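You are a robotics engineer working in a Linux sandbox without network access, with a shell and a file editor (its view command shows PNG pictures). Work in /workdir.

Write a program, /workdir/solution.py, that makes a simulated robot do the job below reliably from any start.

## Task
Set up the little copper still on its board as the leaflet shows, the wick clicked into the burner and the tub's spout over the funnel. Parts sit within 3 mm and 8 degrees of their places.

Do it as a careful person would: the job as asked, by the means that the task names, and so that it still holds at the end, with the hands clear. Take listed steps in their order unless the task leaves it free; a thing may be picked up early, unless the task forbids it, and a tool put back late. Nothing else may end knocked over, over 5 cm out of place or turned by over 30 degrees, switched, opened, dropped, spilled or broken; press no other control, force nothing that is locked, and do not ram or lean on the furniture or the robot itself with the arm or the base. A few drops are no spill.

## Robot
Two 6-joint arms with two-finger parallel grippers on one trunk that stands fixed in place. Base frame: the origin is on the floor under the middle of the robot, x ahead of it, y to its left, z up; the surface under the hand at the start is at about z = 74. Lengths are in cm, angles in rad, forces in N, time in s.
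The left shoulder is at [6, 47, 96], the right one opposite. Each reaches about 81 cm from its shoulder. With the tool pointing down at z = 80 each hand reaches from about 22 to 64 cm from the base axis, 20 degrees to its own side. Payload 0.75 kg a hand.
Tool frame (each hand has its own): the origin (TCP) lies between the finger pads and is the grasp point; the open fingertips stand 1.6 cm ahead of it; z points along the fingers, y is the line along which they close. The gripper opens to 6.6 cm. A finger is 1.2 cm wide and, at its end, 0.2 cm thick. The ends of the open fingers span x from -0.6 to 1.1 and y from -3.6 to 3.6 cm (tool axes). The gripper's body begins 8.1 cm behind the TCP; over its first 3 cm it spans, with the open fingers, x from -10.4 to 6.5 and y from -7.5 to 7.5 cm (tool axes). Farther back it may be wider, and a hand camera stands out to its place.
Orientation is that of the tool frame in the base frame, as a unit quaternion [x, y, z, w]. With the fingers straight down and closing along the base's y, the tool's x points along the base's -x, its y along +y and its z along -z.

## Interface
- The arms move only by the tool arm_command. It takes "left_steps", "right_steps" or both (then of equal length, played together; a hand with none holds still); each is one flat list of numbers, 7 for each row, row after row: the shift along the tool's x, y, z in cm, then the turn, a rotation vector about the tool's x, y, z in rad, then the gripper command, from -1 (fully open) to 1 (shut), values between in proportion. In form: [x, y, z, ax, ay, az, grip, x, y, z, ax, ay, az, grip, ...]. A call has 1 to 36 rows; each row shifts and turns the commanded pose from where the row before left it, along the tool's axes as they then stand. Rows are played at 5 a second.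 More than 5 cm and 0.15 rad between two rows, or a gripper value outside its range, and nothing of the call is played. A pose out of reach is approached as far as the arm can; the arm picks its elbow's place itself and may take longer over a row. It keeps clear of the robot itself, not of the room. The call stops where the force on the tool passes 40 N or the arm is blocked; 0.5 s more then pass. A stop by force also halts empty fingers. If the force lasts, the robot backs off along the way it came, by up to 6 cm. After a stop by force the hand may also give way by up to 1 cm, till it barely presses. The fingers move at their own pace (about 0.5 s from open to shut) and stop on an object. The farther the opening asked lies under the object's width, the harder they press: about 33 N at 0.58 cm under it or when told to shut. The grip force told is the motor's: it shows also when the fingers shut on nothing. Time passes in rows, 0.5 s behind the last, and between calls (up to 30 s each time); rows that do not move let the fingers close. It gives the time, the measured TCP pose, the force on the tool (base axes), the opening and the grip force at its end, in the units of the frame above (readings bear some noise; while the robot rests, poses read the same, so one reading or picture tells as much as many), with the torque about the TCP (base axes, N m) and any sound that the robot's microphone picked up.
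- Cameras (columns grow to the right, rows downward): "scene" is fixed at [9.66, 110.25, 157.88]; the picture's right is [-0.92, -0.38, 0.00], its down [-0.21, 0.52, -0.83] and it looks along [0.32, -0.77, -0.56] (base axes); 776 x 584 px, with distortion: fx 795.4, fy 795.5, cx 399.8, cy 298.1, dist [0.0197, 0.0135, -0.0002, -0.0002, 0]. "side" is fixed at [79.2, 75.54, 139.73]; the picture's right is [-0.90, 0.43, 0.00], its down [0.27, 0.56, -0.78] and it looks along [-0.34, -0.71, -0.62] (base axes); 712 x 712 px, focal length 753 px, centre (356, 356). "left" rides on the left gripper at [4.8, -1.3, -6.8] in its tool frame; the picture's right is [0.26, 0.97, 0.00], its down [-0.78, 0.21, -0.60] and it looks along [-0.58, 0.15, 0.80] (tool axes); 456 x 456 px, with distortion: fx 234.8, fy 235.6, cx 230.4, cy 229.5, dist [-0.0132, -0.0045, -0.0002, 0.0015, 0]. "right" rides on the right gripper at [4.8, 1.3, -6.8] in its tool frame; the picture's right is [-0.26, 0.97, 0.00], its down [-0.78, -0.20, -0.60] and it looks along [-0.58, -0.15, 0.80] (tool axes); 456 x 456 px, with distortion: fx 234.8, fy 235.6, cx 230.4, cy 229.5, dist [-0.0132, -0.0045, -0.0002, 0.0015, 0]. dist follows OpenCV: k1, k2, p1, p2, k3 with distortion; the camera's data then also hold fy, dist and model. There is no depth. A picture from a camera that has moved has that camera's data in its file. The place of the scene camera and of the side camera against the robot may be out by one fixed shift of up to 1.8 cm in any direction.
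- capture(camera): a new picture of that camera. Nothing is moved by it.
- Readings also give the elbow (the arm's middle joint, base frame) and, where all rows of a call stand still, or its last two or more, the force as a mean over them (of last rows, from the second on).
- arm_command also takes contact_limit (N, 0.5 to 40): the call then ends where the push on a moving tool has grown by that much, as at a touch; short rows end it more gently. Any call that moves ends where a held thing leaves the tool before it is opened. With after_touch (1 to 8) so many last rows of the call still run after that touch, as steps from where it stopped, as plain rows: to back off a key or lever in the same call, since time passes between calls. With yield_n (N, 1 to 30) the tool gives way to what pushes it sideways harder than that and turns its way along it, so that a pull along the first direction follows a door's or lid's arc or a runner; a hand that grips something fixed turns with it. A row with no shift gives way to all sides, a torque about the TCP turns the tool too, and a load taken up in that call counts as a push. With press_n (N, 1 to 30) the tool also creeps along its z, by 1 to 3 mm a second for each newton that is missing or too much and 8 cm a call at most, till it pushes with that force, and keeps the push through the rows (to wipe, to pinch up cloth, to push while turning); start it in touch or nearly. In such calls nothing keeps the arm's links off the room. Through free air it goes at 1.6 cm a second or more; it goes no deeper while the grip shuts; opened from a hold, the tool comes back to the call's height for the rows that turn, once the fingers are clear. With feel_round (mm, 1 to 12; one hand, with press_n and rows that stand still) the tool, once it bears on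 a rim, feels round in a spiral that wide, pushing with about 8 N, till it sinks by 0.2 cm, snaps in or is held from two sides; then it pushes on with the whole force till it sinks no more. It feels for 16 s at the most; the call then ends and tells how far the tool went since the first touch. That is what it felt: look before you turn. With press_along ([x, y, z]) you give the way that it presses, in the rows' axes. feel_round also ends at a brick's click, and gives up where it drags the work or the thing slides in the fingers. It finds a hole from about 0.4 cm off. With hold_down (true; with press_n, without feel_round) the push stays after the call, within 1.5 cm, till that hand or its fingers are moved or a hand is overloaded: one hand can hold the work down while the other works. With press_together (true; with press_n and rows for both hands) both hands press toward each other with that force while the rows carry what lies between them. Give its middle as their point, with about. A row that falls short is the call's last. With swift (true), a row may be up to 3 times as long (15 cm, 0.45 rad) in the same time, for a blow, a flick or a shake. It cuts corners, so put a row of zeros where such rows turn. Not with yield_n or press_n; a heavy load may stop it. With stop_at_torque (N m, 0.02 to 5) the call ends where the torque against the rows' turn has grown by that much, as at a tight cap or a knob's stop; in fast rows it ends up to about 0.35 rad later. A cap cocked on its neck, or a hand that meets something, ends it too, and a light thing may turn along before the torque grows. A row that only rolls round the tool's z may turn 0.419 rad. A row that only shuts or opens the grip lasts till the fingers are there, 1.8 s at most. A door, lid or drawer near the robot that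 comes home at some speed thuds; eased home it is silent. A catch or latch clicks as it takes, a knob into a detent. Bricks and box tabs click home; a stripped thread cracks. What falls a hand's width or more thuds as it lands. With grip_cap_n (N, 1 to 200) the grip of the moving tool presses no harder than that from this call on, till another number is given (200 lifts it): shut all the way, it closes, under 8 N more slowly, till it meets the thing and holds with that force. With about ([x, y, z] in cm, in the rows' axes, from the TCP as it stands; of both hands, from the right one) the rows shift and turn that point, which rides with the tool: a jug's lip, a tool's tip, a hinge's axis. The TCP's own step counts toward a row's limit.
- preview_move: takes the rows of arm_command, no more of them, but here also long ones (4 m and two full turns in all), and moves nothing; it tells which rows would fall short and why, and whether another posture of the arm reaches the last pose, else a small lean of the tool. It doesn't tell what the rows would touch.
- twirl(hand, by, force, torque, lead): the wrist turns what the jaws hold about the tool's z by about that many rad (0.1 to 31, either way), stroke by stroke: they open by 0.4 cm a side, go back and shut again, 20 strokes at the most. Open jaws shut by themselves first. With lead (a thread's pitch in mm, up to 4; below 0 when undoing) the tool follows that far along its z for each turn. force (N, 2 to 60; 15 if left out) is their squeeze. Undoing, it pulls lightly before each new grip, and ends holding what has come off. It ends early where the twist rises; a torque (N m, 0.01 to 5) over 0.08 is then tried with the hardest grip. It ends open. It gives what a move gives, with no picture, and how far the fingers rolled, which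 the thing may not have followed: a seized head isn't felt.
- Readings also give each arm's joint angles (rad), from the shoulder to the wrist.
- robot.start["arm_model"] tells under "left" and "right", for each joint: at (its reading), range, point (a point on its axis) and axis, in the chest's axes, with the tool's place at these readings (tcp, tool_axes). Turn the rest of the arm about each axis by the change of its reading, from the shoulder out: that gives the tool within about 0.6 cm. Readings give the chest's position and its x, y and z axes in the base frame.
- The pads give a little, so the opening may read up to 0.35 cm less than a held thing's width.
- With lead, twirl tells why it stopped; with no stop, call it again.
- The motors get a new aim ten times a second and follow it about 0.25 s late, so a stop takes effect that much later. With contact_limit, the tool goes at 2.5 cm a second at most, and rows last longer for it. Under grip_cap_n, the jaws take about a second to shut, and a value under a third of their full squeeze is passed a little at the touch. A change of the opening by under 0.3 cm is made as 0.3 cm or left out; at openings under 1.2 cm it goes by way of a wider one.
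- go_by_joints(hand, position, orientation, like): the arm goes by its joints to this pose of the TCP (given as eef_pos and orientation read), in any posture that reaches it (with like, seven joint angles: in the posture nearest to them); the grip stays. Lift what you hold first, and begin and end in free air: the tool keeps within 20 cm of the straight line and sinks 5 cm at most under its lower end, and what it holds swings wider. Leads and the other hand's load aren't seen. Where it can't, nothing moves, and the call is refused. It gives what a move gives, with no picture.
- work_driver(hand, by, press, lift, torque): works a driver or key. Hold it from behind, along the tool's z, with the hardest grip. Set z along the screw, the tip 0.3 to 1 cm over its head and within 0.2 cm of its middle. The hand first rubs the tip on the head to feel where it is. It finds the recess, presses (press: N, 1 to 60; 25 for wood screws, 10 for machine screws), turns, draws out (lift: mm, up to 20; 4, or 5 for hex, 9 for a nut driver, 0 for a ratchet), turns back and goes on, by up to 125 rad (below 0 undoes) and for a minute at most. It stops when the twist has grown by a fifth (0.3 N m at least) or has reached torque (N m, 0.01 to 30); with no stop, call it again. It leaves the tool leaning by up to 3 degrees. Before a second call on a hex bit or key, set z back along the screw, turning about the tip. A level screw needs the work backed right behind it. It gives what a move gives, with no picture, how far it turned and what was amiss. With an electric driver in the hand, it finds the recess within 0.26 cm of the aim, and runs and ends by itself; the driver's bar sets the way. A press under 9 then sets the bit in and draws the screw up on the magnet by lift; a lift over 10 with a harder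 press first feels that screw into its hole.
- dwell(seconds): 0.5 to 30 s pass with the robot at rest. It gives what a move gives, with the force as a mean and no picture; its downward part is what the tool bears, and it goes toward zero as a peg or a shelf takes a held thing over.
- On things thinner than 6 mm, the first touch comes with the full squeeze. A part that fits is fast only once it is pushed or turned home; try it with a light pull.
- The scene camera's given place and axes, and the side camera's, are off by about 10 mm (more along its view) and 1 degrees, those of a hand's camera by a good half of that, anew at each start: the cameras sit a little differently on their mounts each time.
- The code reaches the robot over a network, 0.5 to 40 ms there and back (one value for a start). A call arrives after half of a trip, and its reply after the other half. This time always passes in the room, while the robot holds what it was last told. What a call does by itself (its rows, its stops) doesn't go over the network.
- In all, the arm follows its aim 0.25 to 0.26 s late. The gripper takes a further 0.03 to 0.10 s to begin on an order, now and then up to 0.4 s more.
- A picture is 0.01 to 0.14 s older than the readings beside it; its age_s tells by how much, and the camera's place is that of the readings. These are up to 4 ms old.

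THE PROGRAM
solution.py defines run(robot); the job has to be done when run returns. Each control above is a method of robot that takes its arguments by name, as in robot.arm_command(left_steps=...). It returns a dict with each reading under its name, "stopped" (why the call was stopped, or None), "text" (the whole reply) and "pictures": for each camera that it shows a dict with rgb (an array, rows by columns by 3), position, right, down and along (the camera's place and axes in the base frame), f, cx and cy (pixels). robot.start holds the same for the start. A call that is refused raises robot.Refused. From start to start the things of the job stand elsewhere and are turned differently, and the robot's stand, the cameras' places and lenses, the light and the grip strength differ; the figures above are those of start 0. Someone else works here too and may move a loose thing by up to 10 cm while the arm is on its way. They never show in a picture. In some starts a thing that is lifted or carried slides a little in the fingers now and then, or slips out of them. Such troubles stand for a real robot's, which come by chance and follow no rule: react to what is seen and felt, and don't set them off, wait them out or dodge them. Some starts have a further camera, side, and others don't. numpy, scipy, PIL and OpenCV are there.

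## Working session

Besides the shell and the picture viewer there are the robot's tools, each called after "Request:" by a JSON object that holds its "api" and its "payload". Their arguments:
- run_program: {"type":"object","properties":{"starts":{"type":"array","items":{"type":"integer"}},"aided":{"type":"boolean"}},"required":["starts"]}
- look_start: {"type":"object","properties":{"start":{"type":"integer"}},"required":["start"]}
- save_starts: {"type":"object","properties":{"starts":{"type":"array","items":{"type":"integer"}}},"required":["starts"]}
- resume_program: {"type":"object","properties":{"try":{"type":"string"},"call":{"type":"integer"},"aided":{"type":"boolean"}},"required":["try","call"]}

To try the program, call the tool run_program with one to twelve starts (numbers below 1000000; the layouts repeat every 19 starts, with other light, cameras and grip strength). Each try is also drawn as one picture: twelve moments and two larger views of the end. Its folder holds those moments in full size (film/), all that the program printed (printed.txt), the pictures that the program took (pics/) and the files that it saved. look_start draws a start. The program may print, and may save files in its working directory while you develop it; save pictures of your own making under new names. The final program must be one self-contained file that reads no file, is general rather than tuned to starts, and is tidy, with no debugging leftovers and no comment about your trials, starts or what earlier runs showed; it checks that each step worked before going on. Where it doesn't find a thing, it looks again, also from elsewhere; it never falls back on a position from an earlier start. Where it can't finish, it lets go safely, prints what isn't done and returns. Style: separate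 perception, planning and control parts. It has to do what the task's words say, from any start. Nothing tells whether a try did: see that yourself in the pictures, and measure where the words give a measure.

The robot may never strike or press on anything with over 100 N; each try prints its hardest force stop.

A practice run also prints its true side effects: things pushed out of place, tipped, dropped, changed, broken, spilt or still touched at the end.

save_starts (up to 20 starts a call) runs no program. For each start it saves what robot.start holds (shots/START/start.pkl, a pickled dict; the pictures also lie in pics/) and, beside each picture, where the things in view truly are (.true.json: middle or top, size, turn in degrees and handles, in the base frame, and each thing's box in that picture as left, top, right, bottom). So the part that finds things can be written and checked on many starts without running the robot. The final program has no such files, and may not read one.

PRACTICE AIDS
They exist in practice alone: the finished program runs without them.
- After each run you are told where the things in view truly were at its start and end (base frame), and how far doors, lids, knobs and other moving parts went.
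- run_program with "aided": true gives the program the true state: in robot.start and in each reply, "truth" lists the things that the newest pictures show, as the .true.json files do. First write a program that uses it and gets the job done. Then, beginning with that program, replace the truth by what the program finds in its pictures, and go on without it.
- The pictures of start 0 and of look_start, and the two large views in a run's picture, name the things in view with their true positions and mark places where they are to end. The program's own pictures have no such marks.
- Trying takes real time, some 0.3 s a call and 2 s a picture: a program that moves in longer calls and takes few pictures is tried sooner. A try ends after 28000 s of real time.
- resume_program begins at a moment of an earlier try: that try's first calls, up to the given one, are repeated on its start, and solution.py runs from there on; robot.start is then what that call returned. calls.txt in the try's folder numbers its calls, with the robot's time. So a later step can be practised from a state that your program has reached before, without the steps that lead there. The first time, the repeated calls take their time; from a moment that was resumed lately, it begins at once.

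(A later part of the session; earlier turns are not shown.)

```bash
cd /workdir && ls -la . src dev && wc -l src/*.py
```

```text
.:
total 44
drwxr-xr-x  9 agent agent 4096 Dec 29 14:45 .
drwxr-xr-x 22 root  root  4096 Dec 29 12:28 ..
drwxr-xr-x  3 agent agent 4096 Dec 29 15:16 dev
drwxr-xr-x  2 agent agent 4096 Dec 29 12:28 pics
drwxr-xr-x 26 agent agent 4096 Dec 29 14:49 runs
drwxr-xr-x 21 agent agent 4096 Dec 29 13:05 shots
-rw-r--r--  1 agent agent  857 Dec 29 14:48 solution.py
drwxr-xr-x  2 agent agent 4096 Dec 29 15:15 src
drwxr-xr-x  3 agent agent 4096 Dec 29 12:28 start0
drwxr-xr-x  2 agent agent 4096 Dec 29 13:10 v

dev:
total 219704
drwxr-xr-x 3 agent agent      4096 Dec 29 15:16 .
drwxr-xr-x 9 agent agent      4096 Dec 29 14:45 ..
drwxr-xr-x 2 agent agent      4096 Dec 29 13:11 __pycache__
-rw-r--r-- 1 agent agent       171 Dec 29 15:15 all.sh
-rw-r--r-- 1 agent agent    241919 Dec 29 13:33 ba1.pkl
-rw-r--r-- 1 agent agent      1375 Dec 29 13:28 ba1.py
-rw-r--r-- 1 agent agent     52034 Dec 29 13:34 ba2.pkl
-rw-r--r-- 1 agent agent      3084 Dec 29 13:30 ba2.py
-rw-r--r-- 1 agent agent       765 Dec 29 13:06 base0.py
-rw-r--r-- 1 agent agent       154 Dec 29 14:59 both.sh
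-rw-r--r-- 1 agent agent   5744134 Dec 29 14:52 col.pkl
-rw-r--r-- 1 agent agent 168469950 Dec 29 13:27 fing.pkl
-rw-r--r-- 1 agent agent      1444 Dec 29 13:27 fing1.py
-rw-r--r-- 1 agent agent      7126 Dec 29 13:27 fing2.pkl
-rw-r--r-- 1 agent agent      2236 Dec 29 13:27 fing2.py
-rw-r--r-- 1 agent agent        90 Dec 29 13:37 handbox.txt
-rw-r--r-- 1 agent agent      1143 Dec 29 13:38 handview.py
-rw-r--r-- 1 agent agent      2825 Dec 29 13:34 ident.py
-rw-r--r-- 1 agent agent      5337 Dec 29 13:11 kin.py
-rw-r--r-- 1 agent agent  50302211 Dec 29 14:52 lab.pkl
-rw-r--r-- 1 agent agent      2607 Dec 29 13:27 lib.py
-rw-r--r-- 1 agent agent       187 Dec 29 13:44 load.py
-rw-r--r-- 1 agent agent      3421 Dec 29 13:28 models0.py
-rw-r--r-- 1 agent agent       742 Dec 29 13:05 montage.py
-rw-r--r-- 1 agent agent       460 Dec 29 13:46 noise.py
-rw-r--r-- 1 agent agent      1415 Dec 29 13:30 partlib.py
-rw-r--r-- 1 agent agent      2757 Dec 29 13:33 parts.txt
-rw-r--r-- 1 agent agent      2762 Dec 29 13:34 parts_fit.txt
-rw-r--r-- 1 agent agent       773 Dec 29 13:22 plot.py
-rw-r--r-- 1 agent agent       662 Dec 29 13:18 sheet.py
-rw-r--r-- 1 agent agent       831 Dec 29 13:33 show2.py
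-rw-r--r-- 1 agent agent       913 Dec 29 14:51 t1.py
-rw-r--r-- 1 agent agent      1015 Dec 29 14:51 t2.py
-rw-r--r-- 1 agent agent      1961 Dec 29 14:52 t3.py
-rw-r--r-- 1 agent agent      2111 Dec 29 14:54 t4.py
-rw-r--r-- 1 agent agent      1346 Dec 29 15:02 t5.py
-rw-r--r-- 1 agent agent      1115 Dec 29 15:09 t6.py
-rw-r--r-- 1 agent agent      1246 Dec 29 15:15 t7.py
-rw-r--r-- 1 agent agent      1230 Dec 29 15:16 t8.py
-rw-r--r-- 1 agent agent      2347 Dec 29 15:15 util.py

src:
total 100
drwxr-xr-x 2 agent agent  4096 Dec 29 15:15 .
drwxr-xr-x 9 agent agent  4096 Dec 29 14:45 ..
-rw-r--r-- 1 agent agent  3868 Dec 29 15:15 a_geometry.py
-rw-r--r-- 1 agent agent  8932 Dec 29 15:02 b_shapes.py
-rw-r--r-- 1 agent agent 11742 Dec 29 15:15 c_parts.py
-rw-r--r-- 1 agent agent  9735 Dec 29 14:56 d_picture.py
-rw-r--r-- 1 agent agent  6390 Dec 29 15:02 e_belief.py
-rw-r--r-- 1 agent agent  3968 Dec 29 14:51 f_tracker.py
-rw-r--r-- 1 agent agent 13203 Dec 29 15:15 g_finder.py
-rw-r--r-- 1 agent agent  6249 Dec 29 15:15 h_space.py
-rw-r--r-- 1 agent agent  4291 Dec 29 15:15 i_plans.py
-rw-r--r-- 1 agent agent  4656 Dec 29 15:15 j_arm.py
  131 src/a_geometry.py
  173 src/b_shapes.py
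  225 src/c_parts.py
  167 src/d_picture.py
  137 src/e_belief.py
   74 src/f_tracker.py
  227 src/g_finder.py
  126 src/h_space.py
   87 src/i_plans.py
   92 src/j_arm.py
 1439 total
```

```bash
cd /workdir && cat src/a_geometry.py src/b_shapes.py src/c_parts.py
```

```text
from copy import copy
from dataclasses import dataclass, replace
from functools import cache, cached_property
from itertools import combinations, product

import cv2
import numpy as np
from scipy.sparse.csgraph import dijkstra
from scipy.spatial import ConvexHull, cKDTree
from scipy.spatial.transform import Rotation


class Trouble(Exception):
    """A step did not work."""


# =====================================================================================
# Geometry (cm, rad; a pose is a 4 x 4 matrix, a twist is [shift, turn] about the origin)
# =====================================================================================

UP = np.array([0.0, 0.0, 1.0])
DEG = np.pi / 180


def unit(v):
    v = np.asarray(v, float)
    return v / (np.linalg.norm(v, axis=-1, keepdims=True) + 1e-12)


def wrap(angle):
    return (angle + np.pi) % (2 * np.pi) - np.pi


def rot_about(axis, angle):
    """Turns about x, y or z (axis 0, 1 or 2), one for each angle."""
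    i, j = (axis + 1) % 3, (axis + 2) % 3
    result = np.zeros(np.shape(angle) + (3, 3))
    result[..., axis, axis] = 1
    result[..., i, i] = result[..., j, j] = np.cos(angle)
    result[..., j, i] = np.sin(angle)
    result[..., i, j] = -result[..., j, i]
    return result


def rot_y(angle):
    return rot_about(1, angle)


def rot_z(angle):
    return rot_about(2, angle)


def skew(v):
    return np.array([[0, -v[2], v[1]], [v[2], 0, -v[0]], [-v[1], v[0], 0]])


def rot_exp(v):
    return Rotation.from_rotvec(v).as_matrix()


def rot_log(rotation):
    return Rotation.from_matrix(rotation).as_rotvec()


def rot_onto(axis, start=UP):
    """The shortest turn that takes the direction start to the direction axis."""
    axis, start = unit(axis), unit(start)
    cross = np.cross(start, axis)
    if np.linalg.norm(cross) < 1e-9:
        return np.eye(3) if axis @ start > 0 else rot_y(np.pi)
    return rot_exp(unit(cross) * np.arctan2(np.linalg.norm(cross), axis @ start))


def pose(position=(0, 0, 0), rotation=np.eye(3)):
    result = np.zeros(np.broadcast_shapes(np.shape(position)[:-1], np.shape(rotation)[:-2]) + (4, 4))
    result[..., :3, :3], result[..., :3, 3], result[..., 3, 3] = rotation, position, 1
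    return result


def inverse(a):
    return np.linalg.inv(a)


def apply(a, points):
    """Points given in frame a, as seen from outside; many poses give many sets of points."""
    return np.asarray(points, float) @ np.swapaxes(a[..., :3, :3], -1, -2) + (a[:3, 3] if a.ndim == 2 else a[..., None, :3, 3])


def shifted(a, shift):
    return pose(a[..., :3, 3] + shift, a[..., :3, :3])


def nudged(a, step):
    """The pose a, shifted by step[:3] and turned about its own origin by step[3:]."""
    return pose(a[..., :3, 3] + step[..., :3], rot_exp(step[..., 3:]) @ a[..., :3, :3])


def difference(a, b):
    """The step that nudges pose b to pose a."""
    return np.r_[a[:3, 3] - b[:3, 3], rot_log(a[:3, :3] @ b[:3, :3].T)]


def adjoint(origin, axes=None):
    """Maps a step about origin, given in these axes, to a twist."""
    axes = np.eye(3) if axes is None else axes
    result = np.zeros((6, 6))
    result[:3, :3] = result[3:, 3:] = axes
    result[:3, 3:] = skew(origin) @ axes
    return result


def heading(v):
    return np.arctan2(v[..., 1], v[..., 0])


def angle_between(a, b):
    return np.arccos(np.clip((unit(a) * unit(b)).sum(-1), -1, 1))


def grid(*axes):
    return np.stack(np.meshgrid(*axes, indexing="ij"), -1).reshape(-1, len(axes))


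def thinned(points, spacing):
    """Some of the points, no two of them nearer than spacing (one number, or one for each point)."""
    near = cKDTree(points).query_ball_point(points, spacing)
    keep = np.ones(len(points), bool)
    for index, others in enumerate(near):
        if keep[index]:
            keep[[other for other in others if other > index]] = False
    return points[keep]

# =====================================================================================
# Solids: each lists its edges as seen from a point, is hit by rays and tells distances
# =====================================================================================


class Lathe:
    """An outline of (radius, height) points, counter-clockwise, turned round its z axis."""

    def __init__(self, outline, paint, place=None, rims=True, flanks=True):
        self.outline = np.array(outline, float)
        self.paint, self.rims, self.flanks = paint, rims, flanks
        self.place = pose() if place is None else place
        self.start = self.outline
        self.run = np.roll(self.outline, -1, axis=0) - self.outline
        self.normal = unit(self.run[:, ::-1] * [1, -1])
        self.solid = self.start[:, 0] + np.abs(self.run[:, 0]) > 1e-6
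        low, high = self.outline[:, 1].min(), self.outline[:, 1].max()
        self.middle = np.array([0, 0, (low + high) / 2])
        self.reach = np.hypot(self.outline[:, 0].max(), (high - low) / 2)

    def edges(self, eye, spacing):
        """Points, tangents, outward directions and whether each is on a contour."""
        found = []
        before = np.roll(self.normal, 1, axis=0)
        for (r, z), n0, n1 in zip(self.outline, before, self.normal):
            if r < 1e-6 or not self.rims:
                continue
            count = int(np.clip(2 * np.pi * r / spacing, 12, 160))
            angle = (np.arange(count) + 0.37) * 2 * np.pi / count
            out = np.c_[np.cos(angle), np.sin(angle), np.zeros(count)]
            points = r * out + z * UP
            view = unit(eye - points)
            face0, face1 = ((view * (n[0] * out + n[1] * UP)).sum(1) > 0 for n in (n0, n1))
            contour = (face0 != face1) & (n0[0] * n1[1] - n0[1] * n1[0] > 0)
            keep = contour | (face0 & face1 & (n0 @ n1 < 0.8))
            mean = unit(n0 + n1)
            found.append([a[keep] for a in (points, np.cross(UP, out), mean[0] * out + mean[1] * UP, contour)])
        for (r, z), run, n in zip(self.start[self.solid], self.run[self.solid], self.normal[self.solid]):
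            length = np.linalg.norm(run)
            if n[0] < 0.05 or length < 0.4 * spacing or not self.flanks:
                continue
            cosine = (r - n[1] * (eye[2] - z) / n[0]) / (np.hypot(eye[0], eye[1]) + 1e-9)
            if abs(cosine) >= 1:
                continue
            count = int(np.ceil(length / spacing))
            along = ((np.arange(count) + 0.5) / count)[:, None]
            for side in (-1, 1):
                out = rot_z(heading(eye) + side * np.arccos(cosine))[:, 0]
                line = run[0] * out + run[1] * UP
                ones = np.ones((count, 1))
                found.append([r * out + z * UP + along * line, ones * line / length,
                              ones * (n[0] * out + n[1] * UP), np.ones(count, bool)])
        return found

    def hit(self, eye, rays):
        """How far each ray goes before it meets the solid."""
        (r0, z0), (dr, dz) = self.start[self.solid].T, self.run[self.solid].T
        flat = np.abs(dz) < 1e-6
        slope = dr / np.where(flat, 1, dz)
        base, grow = r0 + slope * (eye[2] - z0), slope * rays[:, 2:]
        across, toward = (rays[:, :2] ** 2).sum(1)[:, None], (rays[:, :2] @ eye[:2])[:, None]
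        a, b, c = across - grow ** 2, toward - base * grow, eye[:2] @ eye[:2] - base ** 2
        with np.errstate(invalid="ignore", divide="ignore"):
            root = np.sqrt(b * b - a * c)
            best = np.full(len(rays), np.inf)
            for t in ((-b - root) / a, (-b + root) / a):
                part = (eye[2] + t * rays[:, 2:] - z0) / dz
                best = np.minimum(best, np.where((part >= 0) & (part <= 1) & (t > 0) & ~flat, t, np.inf).min(1))
            if flat.any():
                t = (z0[flat] - eye[2]) / rays[:, 2:]
                part = (np.sqrt(eye[:2] @ eye[:2] + 2 * t * toward + t * t * across) - r0[flat]) / dr[flat]
                best = np.minimum(best, np.where((part >= 0) & (part <= 1) & (t > 0), t, np.inf).min(1))
        return best

    def distance(self, points):
        """From each point to the surface; below zero inside."""
        offset = np.c_[np.hypot(points[:, 0], points[:, 1]), points[:, 2]][:, None] - self.start[self.solid]
        run = self.run[self.solid]
        along = np.clip((offset * run).sum(-1) / (run * run).sum(-1), 0, 1)
        level = offset[..., 1] / np.where(np.abs(run[:, 1]) < 1e-9, 1e-9, run[:, 1])
        inside = ((level >= 0) & (level < 1) & (level * run[:, 0] > offset[..., 0])).sum(1) % 2
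        return np.linalg.norm(offset - along[..., None] * run, axis=-1).min(1) * (1 - 2 * inside)

    def skin(self, spacing):
        """Points all over the surface."""
        points = []
        for start, run in zip(self.start[self.solid], self.run[self.solid]):
            for r, z in np.linspace(start, start + run, int(np.linalg.norm(run) / spacing) + 1, endpoint=False):
                angle = np.linspace(0, 2 * np.pi, int(2 * np.pi * r / spacing) + 1, endpoint=False) + 7 * z
                points.append(r * rot_z(angle)[..., 0] + z * UP)
        return np.vstack(points)


class Convex:
    """The convex hull of some corners; lines lists the edges that may be matched in pictures."""

    def __init__(self, corners, paint, lines=(), place=None):
        self.corners, self.paint = np.array(corners, float), paint
        self.lines = np.array(lines, float).reshape(-1, 2, 3)
        self.place = pose() if place is None else place
        self.planes = np.unique(ConvexHull(self.corners).equations.round(6), axis=0)
        self.middle = (self.corners.min(0) + self.corners.max(0)) / 2
        self.reach = np.linalg.norm(self.corners - self.middle, axis=1).max()

    def edges(self, eye, spacing):
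        found = []
        for a, b in self.lines:
            count = int(np.clip(np.linalg.norm(b - a) / spacing, 2, 70))
            faces = self.planes[np.argsort(-(self.planes @ np.r_[(a + b) / 2, 1]))[:2]]
            facing = faces @ np.r_[eye, 1] > 0
            ones = np.ones((count, 1))
            found.append([a + (np.arange(count)[:, None] + 0.5) / count * (b - a), ones * unit(b - a),
                          ones * unit(faces[:, :3].sum(0)), np.full(count, facing[0] != facing[1])])
        return found

    def hit(self, eye, rays):
        rate = rays @ self.planes[:, :3].T
        rate = np.where(np.abs(rate) < 1e-9, 1e-9, rate)
        t = -(self.planes @ np.r_[eye, 1]) / rate
        enter, leave = np.where(rate < 0, t, 0).max(1), np.where(rate > 0, t, np.inf).min(1)
        return np.where(enter < leave, enter, np.inf)

    def distance(self, points):
        return (points @ self.planes[:, :3].T + self.planes[:, 3]).max(1)

    def skin(self, spacing):
        points = [self.corners]
        for a, b, c in self.corners[ConvexHull(self.corners).simplices]:
            shares = grid(*[np.linspace(0, 1, int(np.linalg.norm(end - a) / spacing) + 2) for end in (b, c)])
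            points.append(a + shares[shares.sum(1) < 1 + 1e-9] @ [b - a, c - a])
        return np.vstack(points)


def block(low, high, paint, place=None):
    corners = np.array([[x, y, z] for x in (low[0], high[0]) for y in (low[1], high[1]) for z in (low[2], high[2])])
    lines = [(a, b) for i, a in enumerate(corners) for b in corners[:i] if (a != b).sum() == 1]
    return Convex(corners, paint, lines, place)


def ring(inner, outer, low, high, paint, x=0.0):
    return Lathe([(inner, low), (outer, low), (outer, high), (inner, high)], paint, pose((x, 0, 0)))


def tube(path, radius, paint):
    """A round tube along a path of (x, z) points."""
    path = np.array([(x, 0, z) for x, z in path], float)
    return [Lathe([(0, 0), (radius, 0), (radius, length), (0, length)], paint, pose(a, rot_onto(b - a)), rims=False)
            for a, b, length in zip(path, path[1:], np.linalg.norm(np.diff(path, axis=0), axis=1))]


def cast(solids, eye, rays):
    """For (solid, pose) pairs and unit rays: the range of the first hit, and which pair it is on."""
    depth, which = np.full(len(rays), np.inf), np.full(len(rays), -1)
    for index, (solid, place) in enumerate(solids):
        to_middle = apply(place, solid.middle) - eye
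        near = np.flatnonzero(to_middle @ to_middle - np.maximum(rays @ to_middle, 0) ** 2 < solid.reach ** 2)
        if len(near):
            t = solid.hit((eye - place[:3, 3]) @ place[:3, :3], rays[near] @ place[:3, :3])
            first = t < depth[near]
            depth[near[first]], which[near[first]] = t[first], index
    return depth, which


def skin_of(shape, spacing):
    return thinned(np.vstack([apply(solid.place, solid.skin(spacing / 2)) for solid in shape]), spacing)


def placed(shape, place):
    shape = [copy(solid) for solid in shape]
    for solid in shape:
        solid.place = place @ solid.place
    return shape

# =====================================================================================
# The kit: shapes (origin under the middle, z up), how each part is held, and where it goes
# =====================================================================================

TABLE = 74.0
TABLE_SPAN = np.array([(29.0, -52.0), (88.0, 62.0)])

# Clusters of redness, blueness and brightness against the table: three means, then three spreads.
PAINTS = {
    "table": [(0.01, 0.0, -0.03, 0.03, 0.02, 0.12), (0.04, 0.01, -0.2, 0.04, 0.03, 0.25)],
    "brass": [(0.49, -0.58, -0.7, 0.12, 0.15, 0.3), (0.39, -0.42, 0.06, 0.04, 0.08, 0.23)],
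    "copper": [(0.55, -0.2, -0.11, 0.11, 0.09, 0.41), (0.71, -0.28, -0.19, 0.05, 0.05, 0.21),
               (0.87, -0.4, -0.82, 0.24, 0.11, 0.27)],
    "glass": [(0.02, 0.33, -0.48, 0.09, 0.13, 0.26)],
    "iron": [(0.16, 0.09, -0.73, 0.04, 0.04, 0.31)],
    "oak": [(0.4, -0.17, 0.11, 0.04, 0.04, 0.23)],
    "walnut": [(0.47, -0.02, -0.2, 0.04, 0.04, 0.16)],
    "steel": [(0.18, 0.13, 0.3, 0.04, 0.04, 0.25)],
    "white": [(0.18, 0.16, 0.75, 0.04, 0.04, 0.17)],
    "paper": [(0.31, 0.06, 0.2, 0.09, 0.05, 0.32), (0.17, 0.16, 0.77, 0.03, 0.04, 0.17)],
    "robot": [(0.19, 0.16, -0.62, 0.03, 0.03, 0.35)],
}

SHAPES = {
    "board": [block((-15, -6.5, 0), (15, 6.5, 1.2), "walnut"),
              ring(4.53, 4.78, 1.2, 1.8, "brass", -8), ring(2.42, 2.68, 1.2, 1.8, "brass", -8),
              ring(2.14, 2.4, 1.2, 1.8, "brass", 11.5),
              Lathe([(0, 1.2), (0.78, 1.2), (0.78, 2.7), (0.6, 2.9), (0, 2.9)], "brass", pose((4, 0, 0)))],
    "holder": [block((-17.35, -2.6, 0), (17.35, 2.6, 0.7), "oak"),
               ring(0.6, 1.19, 0.7, 5.05, "oak", -2.95), ring(0.6, 1.19, 0.7, 2.12, "oak", 9.05),
               ring(0.4, 1.19, 0.7, 2.92, "oak", -8.95),
               ring(0.67, 1.19, 0.7, 2.1, "oak", -14.8), ring(0.67, 1.19, 0.7, 2.1, "oak", 14.8)],
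    "leaflet": [block((-21, 0, 0), (21, 0.5, 29.7), "paper", pose((0, 0, 0.2), rot_about(0, -27 * DEG))),
                Convex(grid((-21, 21), (-3, -0.7), (-0.1, 0)), "table")],
    "burner": [Lathe([(0, 0), (2.3, 0), (2.3, 2.14), (1.92, 2.6), (0.72, 2.6), (0.65, 2.46), (0.65, 1.5), (0, 1.5)],
                     "brass")],
    "wick": [Lathe([(0, 0), (0.58, 0), (0.58, 0.83), (1, 0.83), (1, 1.74), (0, 1.74)], "steel"),
             Lathe([(0, 1.74), (0.36, 1.74), (0.36, 2.6), (0, 2.6)], "steel")],
    "trivet": [ring(4.02, 4.4, 0, 1.16, "iron"), ring(4.02, 4.4, 5.0, 6.2, "iron")]
    + [block((4.09, -0.78, 1.16), (4.33, 0.78, 5.0), "iron", pose(rotation=rot_z(turn * DEG)))
       for turn in (45, 135, 225, 315)],
    "boiler": [Lathe([(0, 0), (3.88, 0), (3.88, 0.6), (4.74, 0.6), (5.39, 2.43), (5.28, 4.73), (4.11, 6.45),
                      (2.64, 7.28), (2.64, 8.8), (2.38, 8.8), (2.38, 6.74), (1.99, 6.74), (1.99, 6.5), (4, 5),
                      (4, 1), (0, 1)], "copper")],
    "sieve": [Lathe([(0, 0), (2.2, 0), (2.2, 0.26), (0.29, 0.26), (0.29, 2.06), (0.74, 2.06), (0.74, 2.94),
                     (0.61, 3.2), (0, 3.2)], "steel")],
    "helmet": [Lathe([(0, 0), (2.12, 0), (2.12, 0.8), (2.62, 0.8), (2.9, 2.8), (2.05, 4.42), (0.93, 5.32), (0, 5.32)],
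                     "copper"),
               Lathe([(0.62, 5.32), (0.94, 5.32), (0.94, 6.6), (0.69, 6.6), (0.62, 6.45)], "brass")],
    "flask": [Lathe([(0, 0), (2, 0), (2, 3.53), (0.98, 4.37), (0.98, 5.6), (0.7, 5.6), (0.7, 4.37), (0, 4.37)],
                    "glass")],
    "funnel": [Lathe([(0, 0), (0.56, 0), (0.56, 1.0), (1.07, 1.0), (1.07, 1.35), (1.9, 2.13), (1.9, 3.1),
                      (1.69, 3.1), (1.69, 2.08), (0, 1)], "steel")],
    "pillar": [Lathe([(0, 0), (2.41, 0), (2.41, 1.26), (1.71, 1.7), (1.7, 6.47), (2.6, 7.18), (2.6, 7.8),
                      (1.38, 7.8), (1.38, 8.25), (1.2, 8.5), (0, 8.5)], "oak")],
    "tub": [Lathe([(0, 0), (3.57, 0), (3.57, 7.8), (3.28, 7.8), (3.28, 1.12), (0, 1.12)], "copper")]
    + tube([(3.5, 2.07), (7.1, 1.65), (7.5, 1.36), (7.5, 0.62)], 0.3, "brass"),
    "coil": [Lathe([(0, 0), (3.2, 0), (3.2, 0.29), (0, 0.29)], "copper"),
             Lathe([(2.1, 0.29), (2.89, 0.29), (2.89, 5.7), (2.1, 5.7)], "copper", rims=False),
             Lathe([(0, 6.52), (0.92, 6.52), (0.92, 8.4), (0.69, 8.4), (0.62, 8.25), (0.62, 7), (0, 7)], "brass")],
    "pipe": tube([(-6, 4.45), (-6, 6.08), (-5.87, 6.68), (-5.14, 6.97), (5.24, 5.57), (5.96, 4.76), (6, 3.81),
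                  (6, 1.53)], 0.52, "copper")
    + [Lathe([(0, 6.45), (0.69, 6.45), (0.69, 9.1), (0.46, 9.1), (0.46, 7.4), (0, 7.4)], "brass", pose((-2.4, 0, 0)))]
    + [Lathe([(0, 0), (0.5, 0), (0.5, 1.19), (0.94, 1.19), (0.94, 1.55), (0, 1.55)], "brass", pose(foot))
       for foot in ((-6, 0, 2.9), (6, 0, 0))],
    "thermometer": [Lathe([(0, 0), (0.3, 0), (0.3, 2.3), (1.9, 2.3), (1.9, 3.2), (1.78, 3.4), (0, 3.4)], "steel"),
                    Lathe([(0, 3.4), (1.6, 3.4), (1.6, 3.42), (0, 3.42)], "white", rims=False, flanks=False)],
}


@dataclass(frozen=True)
class Hold:
    """The fingers close on a band of this radius; their tips stay above height tip and reach past the contact."""
    radius: float
    tip: float
    reach: float
    wall: float = 0.0
    x: float = 0.0
    force: float = 200.0

    @property
    def width(self):
        return self.wall or 2 * self.radius


@dataclass(frozen=True)
class Seat:
    """A part's origin ends at this offset on its base, after sliding in by depth."""
    base: str
    offset: tuple
    depth: float


HOLDS = {
    "burner": Hold(2.3, 0.85, 0.55),
    "wick": Hold(1.0, 0.9, 0.35),
    "trivet": Hold(4.21, 4.9, 0.65, wall=0.38),
    "boiler": Hold(2.64, 7.4, 0.55),
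    "sieve": Hold(0.74, 1.9, 0.5),
    "helmet": Hold(0.94, 5.45, 0.45),
    "flask": Hold(2.0, 2.1, 0.7, force=15.0),
    "funnel": Hold(1.9, 1.9, 0.5),
    "pillar": Hold(2.6, 6.7, 0.6),
    "tub": Hold(3.43, 6.5, 0.65, wall=0.29),
    "coil": Hold(0.92, 7.05, 0.55),
    "pipe": Hold(0.69, 7.6, 0.6, x=-2.4),
    "thermometer": Hold(1.9, 2.1, 0.5),
}

# In the leaflet's order.
SEATS = {
    "burner": Seat("board", (-8, 0, 1.2), 0.6),
    "wick": Seat("burner", (0, 0, 1.77), 0.83),
    "trivet": Seat("board", (-8, 0, 1.2), 0.6),
    "boiler": Seat("trivet", (0, 0, 5.6), 0.6),
    "sieve": Seat("boiler", (0, 0, 6.74), 2.06),
    "helmet": Seat("boiler", (0, 0, 8.0), 0.8),
    "flask": Seat("board", (11.5, 0, 1.2), 0.6),
    "funnel": Seat("flask", (0, 0, 4.6), 1.0),
    "pillar": Seat("board", (4, 0, 1.2), 1.7),
    "tub": Seat("pillar", (0, 0, 7.8), 0.7),
    "coil": Seat("tub", (0, 0, 1.12), 6.68),
    "pipe": Seat("coil", (-6, 0, 7.21), 1.19),
    "thermometer": Seat("pipe", (-2.4, 0, 6.8), 2.3),
}

# Parts whose turn about their upright axis matters, and parts that may wait in the holder.
KEYED = ("tub", "pipe")
IN_HOLDER = {"pipe": (3.05, 0, 0.95), "thermometer": (-8.95, 0, 1.3)}

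# =====================================================================================
# The robot: its hands' shapes and its arms' linkage
# =====================================================================================

SIDES = ("left", "right")
OPEN = 6.6
PLATFORM = [block((-30, -70, 60), (20.5, 70, 83.5), "robot")]


def finger_shape(sign):
    """One finger in the tool frame, with the gripper shut."""
    corner = {name: np.multiply(point, (1, sign, 1)) for name, point in dict(
        front=(0.69, 0, 1.6), back=(-0.31, 0, 1.6), front_out=(0.7, 0.14, 1.6), back_out=(-0.31, 0.15, 1.6),
        knee=(1.74, 0.54, -3.75), knee_out=(1.75, 2.58, -3.79), heel=(-2.66, 0.64, -5.21),
        heel_out=(-2.66, 2.54, -5.21), window=(0.05, 0.19, -0.17), window_front=(0.91, 0.55, -4.26),
        window_back=(-1.76, 0.65, -5.51)).items()}
    lines = [("front", "back"), ("back", "heel"), ("front_out", "knee_out"), ("front", "knee"),
             ("window", "window_front"), ("window", "window_back")]
    root = [(x, sign * y, z) for y in (0.75, 2.9)
            for x, z in ((1.85, -3.85), (2.9, -5.1), (2.65, -8.2), (-2.05, -8.2), (-2.75, -6.2), (-2.66, -5.21))]
    blade = [point for name, point in corner.items() if not name.startswith("window")]
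    return [Convex(blade, "robot", [(corner[a], corner[b]) for a, b in lines]), Convex(root, "robot")]


def palm_shape(camera_y):
    """The rail, the camera, the box on the far side and the motor."""
    return [block((-2.6, -7.5, -11.3), (2.6, 7.5, -8.1), "robot"),
            block((2.6, camera_y - 1.3, -10.6), (6.5, camera_y + 1.3, -8.1), "robot"),
            block((-10.6, -2.6, -15), (-2.6, 2.6, -9.5), "robot"),
            block((-3, -3.5, -22), (3, 3.5, -11.3), "robot")]


FINGERS = {sign: finger_shape(sign) for sign in (1, -1)}
PALMS = {"left": palm_shape(-1.3), "right": palm_shape(1.3)}
LIMB = [Lathe([(0, -2), (4, -2), (4, 32), (0, 32)], "robot")]


def tool_axes(bearing, pitch):
    """Fingers pointing down, then swung up by pitch toward the bearing; they close along a level line."""
    return rot_z(bearing) @ rot_y(np.pi - np.asarray(pitch))


@dataclass(frozen=True)
class Linkage:
    """One arm: the pose of its shoulder, and what is to be added to its six joints' readings."""
    sign: int
    base: np.ndarray
    offsets: np.ndarray

    UPPER, BEND, FORE, HAND = np.hypot(30, 5.955), np.arctan2(5.955, 30), 30.0, 19.98
    LOW = np.array([-1.75, -1.815, 0.55, -3.054, 0.25, -3.054])
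    HIGH = np.array([1.75, 1.221, 3.0, 3.054, 2.199, 3.054])

    @classmethod
    def nominal(cls, side):
        sign = -1 if side == "left" else 1
        return cls(sign, pose((6, -47 * sign, 96)), np.zeros(6))

    def frames(self, joints):
        """For each row of joints: the six joints' frames, each after its own turn."""
        q = np.moveaxis(joints + self.offsets, -1, 0)
        waist = self.base @ pose(rotation=rot_z(self.sign * q[0]))
        upper = waist @ pose(rotation=rot_y(q[1] + self.BEND))
        fore = upper @ pose(self.UPPER * UP, rot_y(q[2] - self.BEND))
        roll = fore @ pose(self.FORE * UP, rot_z(self.sign * q[3]))
        bend = roll @ pose(rotation=rot_y(q[4]))
        return waist, upper, fore, roll, bend, bend @ pose(self.HAND * UP, rot_z(self.sign * q[5]))

    def tool(self, joints):
        return self.frames(joints)[-1]

    def twists(self, joints):
        """The tool's twist for a turn of each joint, as columns."""
        frames = np.array(self.frames(joints))
        axes = frames[np.arange(6), :3, [2, 1, 1, 2, 1, 2]] * np.array([self.sign, 1, 1] + [self.sign, 1, self.sign])[:, None]
        return np.c_[np.cross(frames[:, :3, 3], axes), axes].T

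    def solve(self, tools):
        """The joints for these tool poses; the wrist always bends the same way."""
        local = inverse(self.base) @ tools
        wrist = local[..., :3, 3] - self.HAND * local[..., :3, 2]
        bearing, level = heading(wrist), np.hypot(wrist[..., 0], wrist[..., 1])
        cosine = (level ** 2 + wrist[..., 2] ** 2 - self.UPPER ** 2 - self.FORE ** 2) / (2 * self.UPPER * self.FORE)
        elbow = np.arccos(np.clip(cosine, -1, 1))
        upper = np.arctan2(level, wrist[..., 2]) - np.arctan2(np.sin(elbow), self.UPPER / self.FORE + np.cos(elbow))
        rest = np.swapaxes(rot_z(bearing) @ rot_y(upper + elbow), -1, -2) @ local[..., :3, :3]
        joints = np.stack([self.sign * bearing, upper - self.BEND, elbow + self.BEND,
                           self.sign * heading(rest[..., 2]), np.arccos(np.clip(rest[..., 2, 2], -1, 1)),
                           self.sign * np.arctan2(rest[..., 2, 1], -rest[..., 2, 0])], -1)
        return wrap(joints - self.offsets)

    def room(self, joints):
        """How far the joints stay from their limits; elbow and wrist are also kept from stretching out."""
        return np.minimum(joints - self.LOW, self.HIGH - joints).min(-1)
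```

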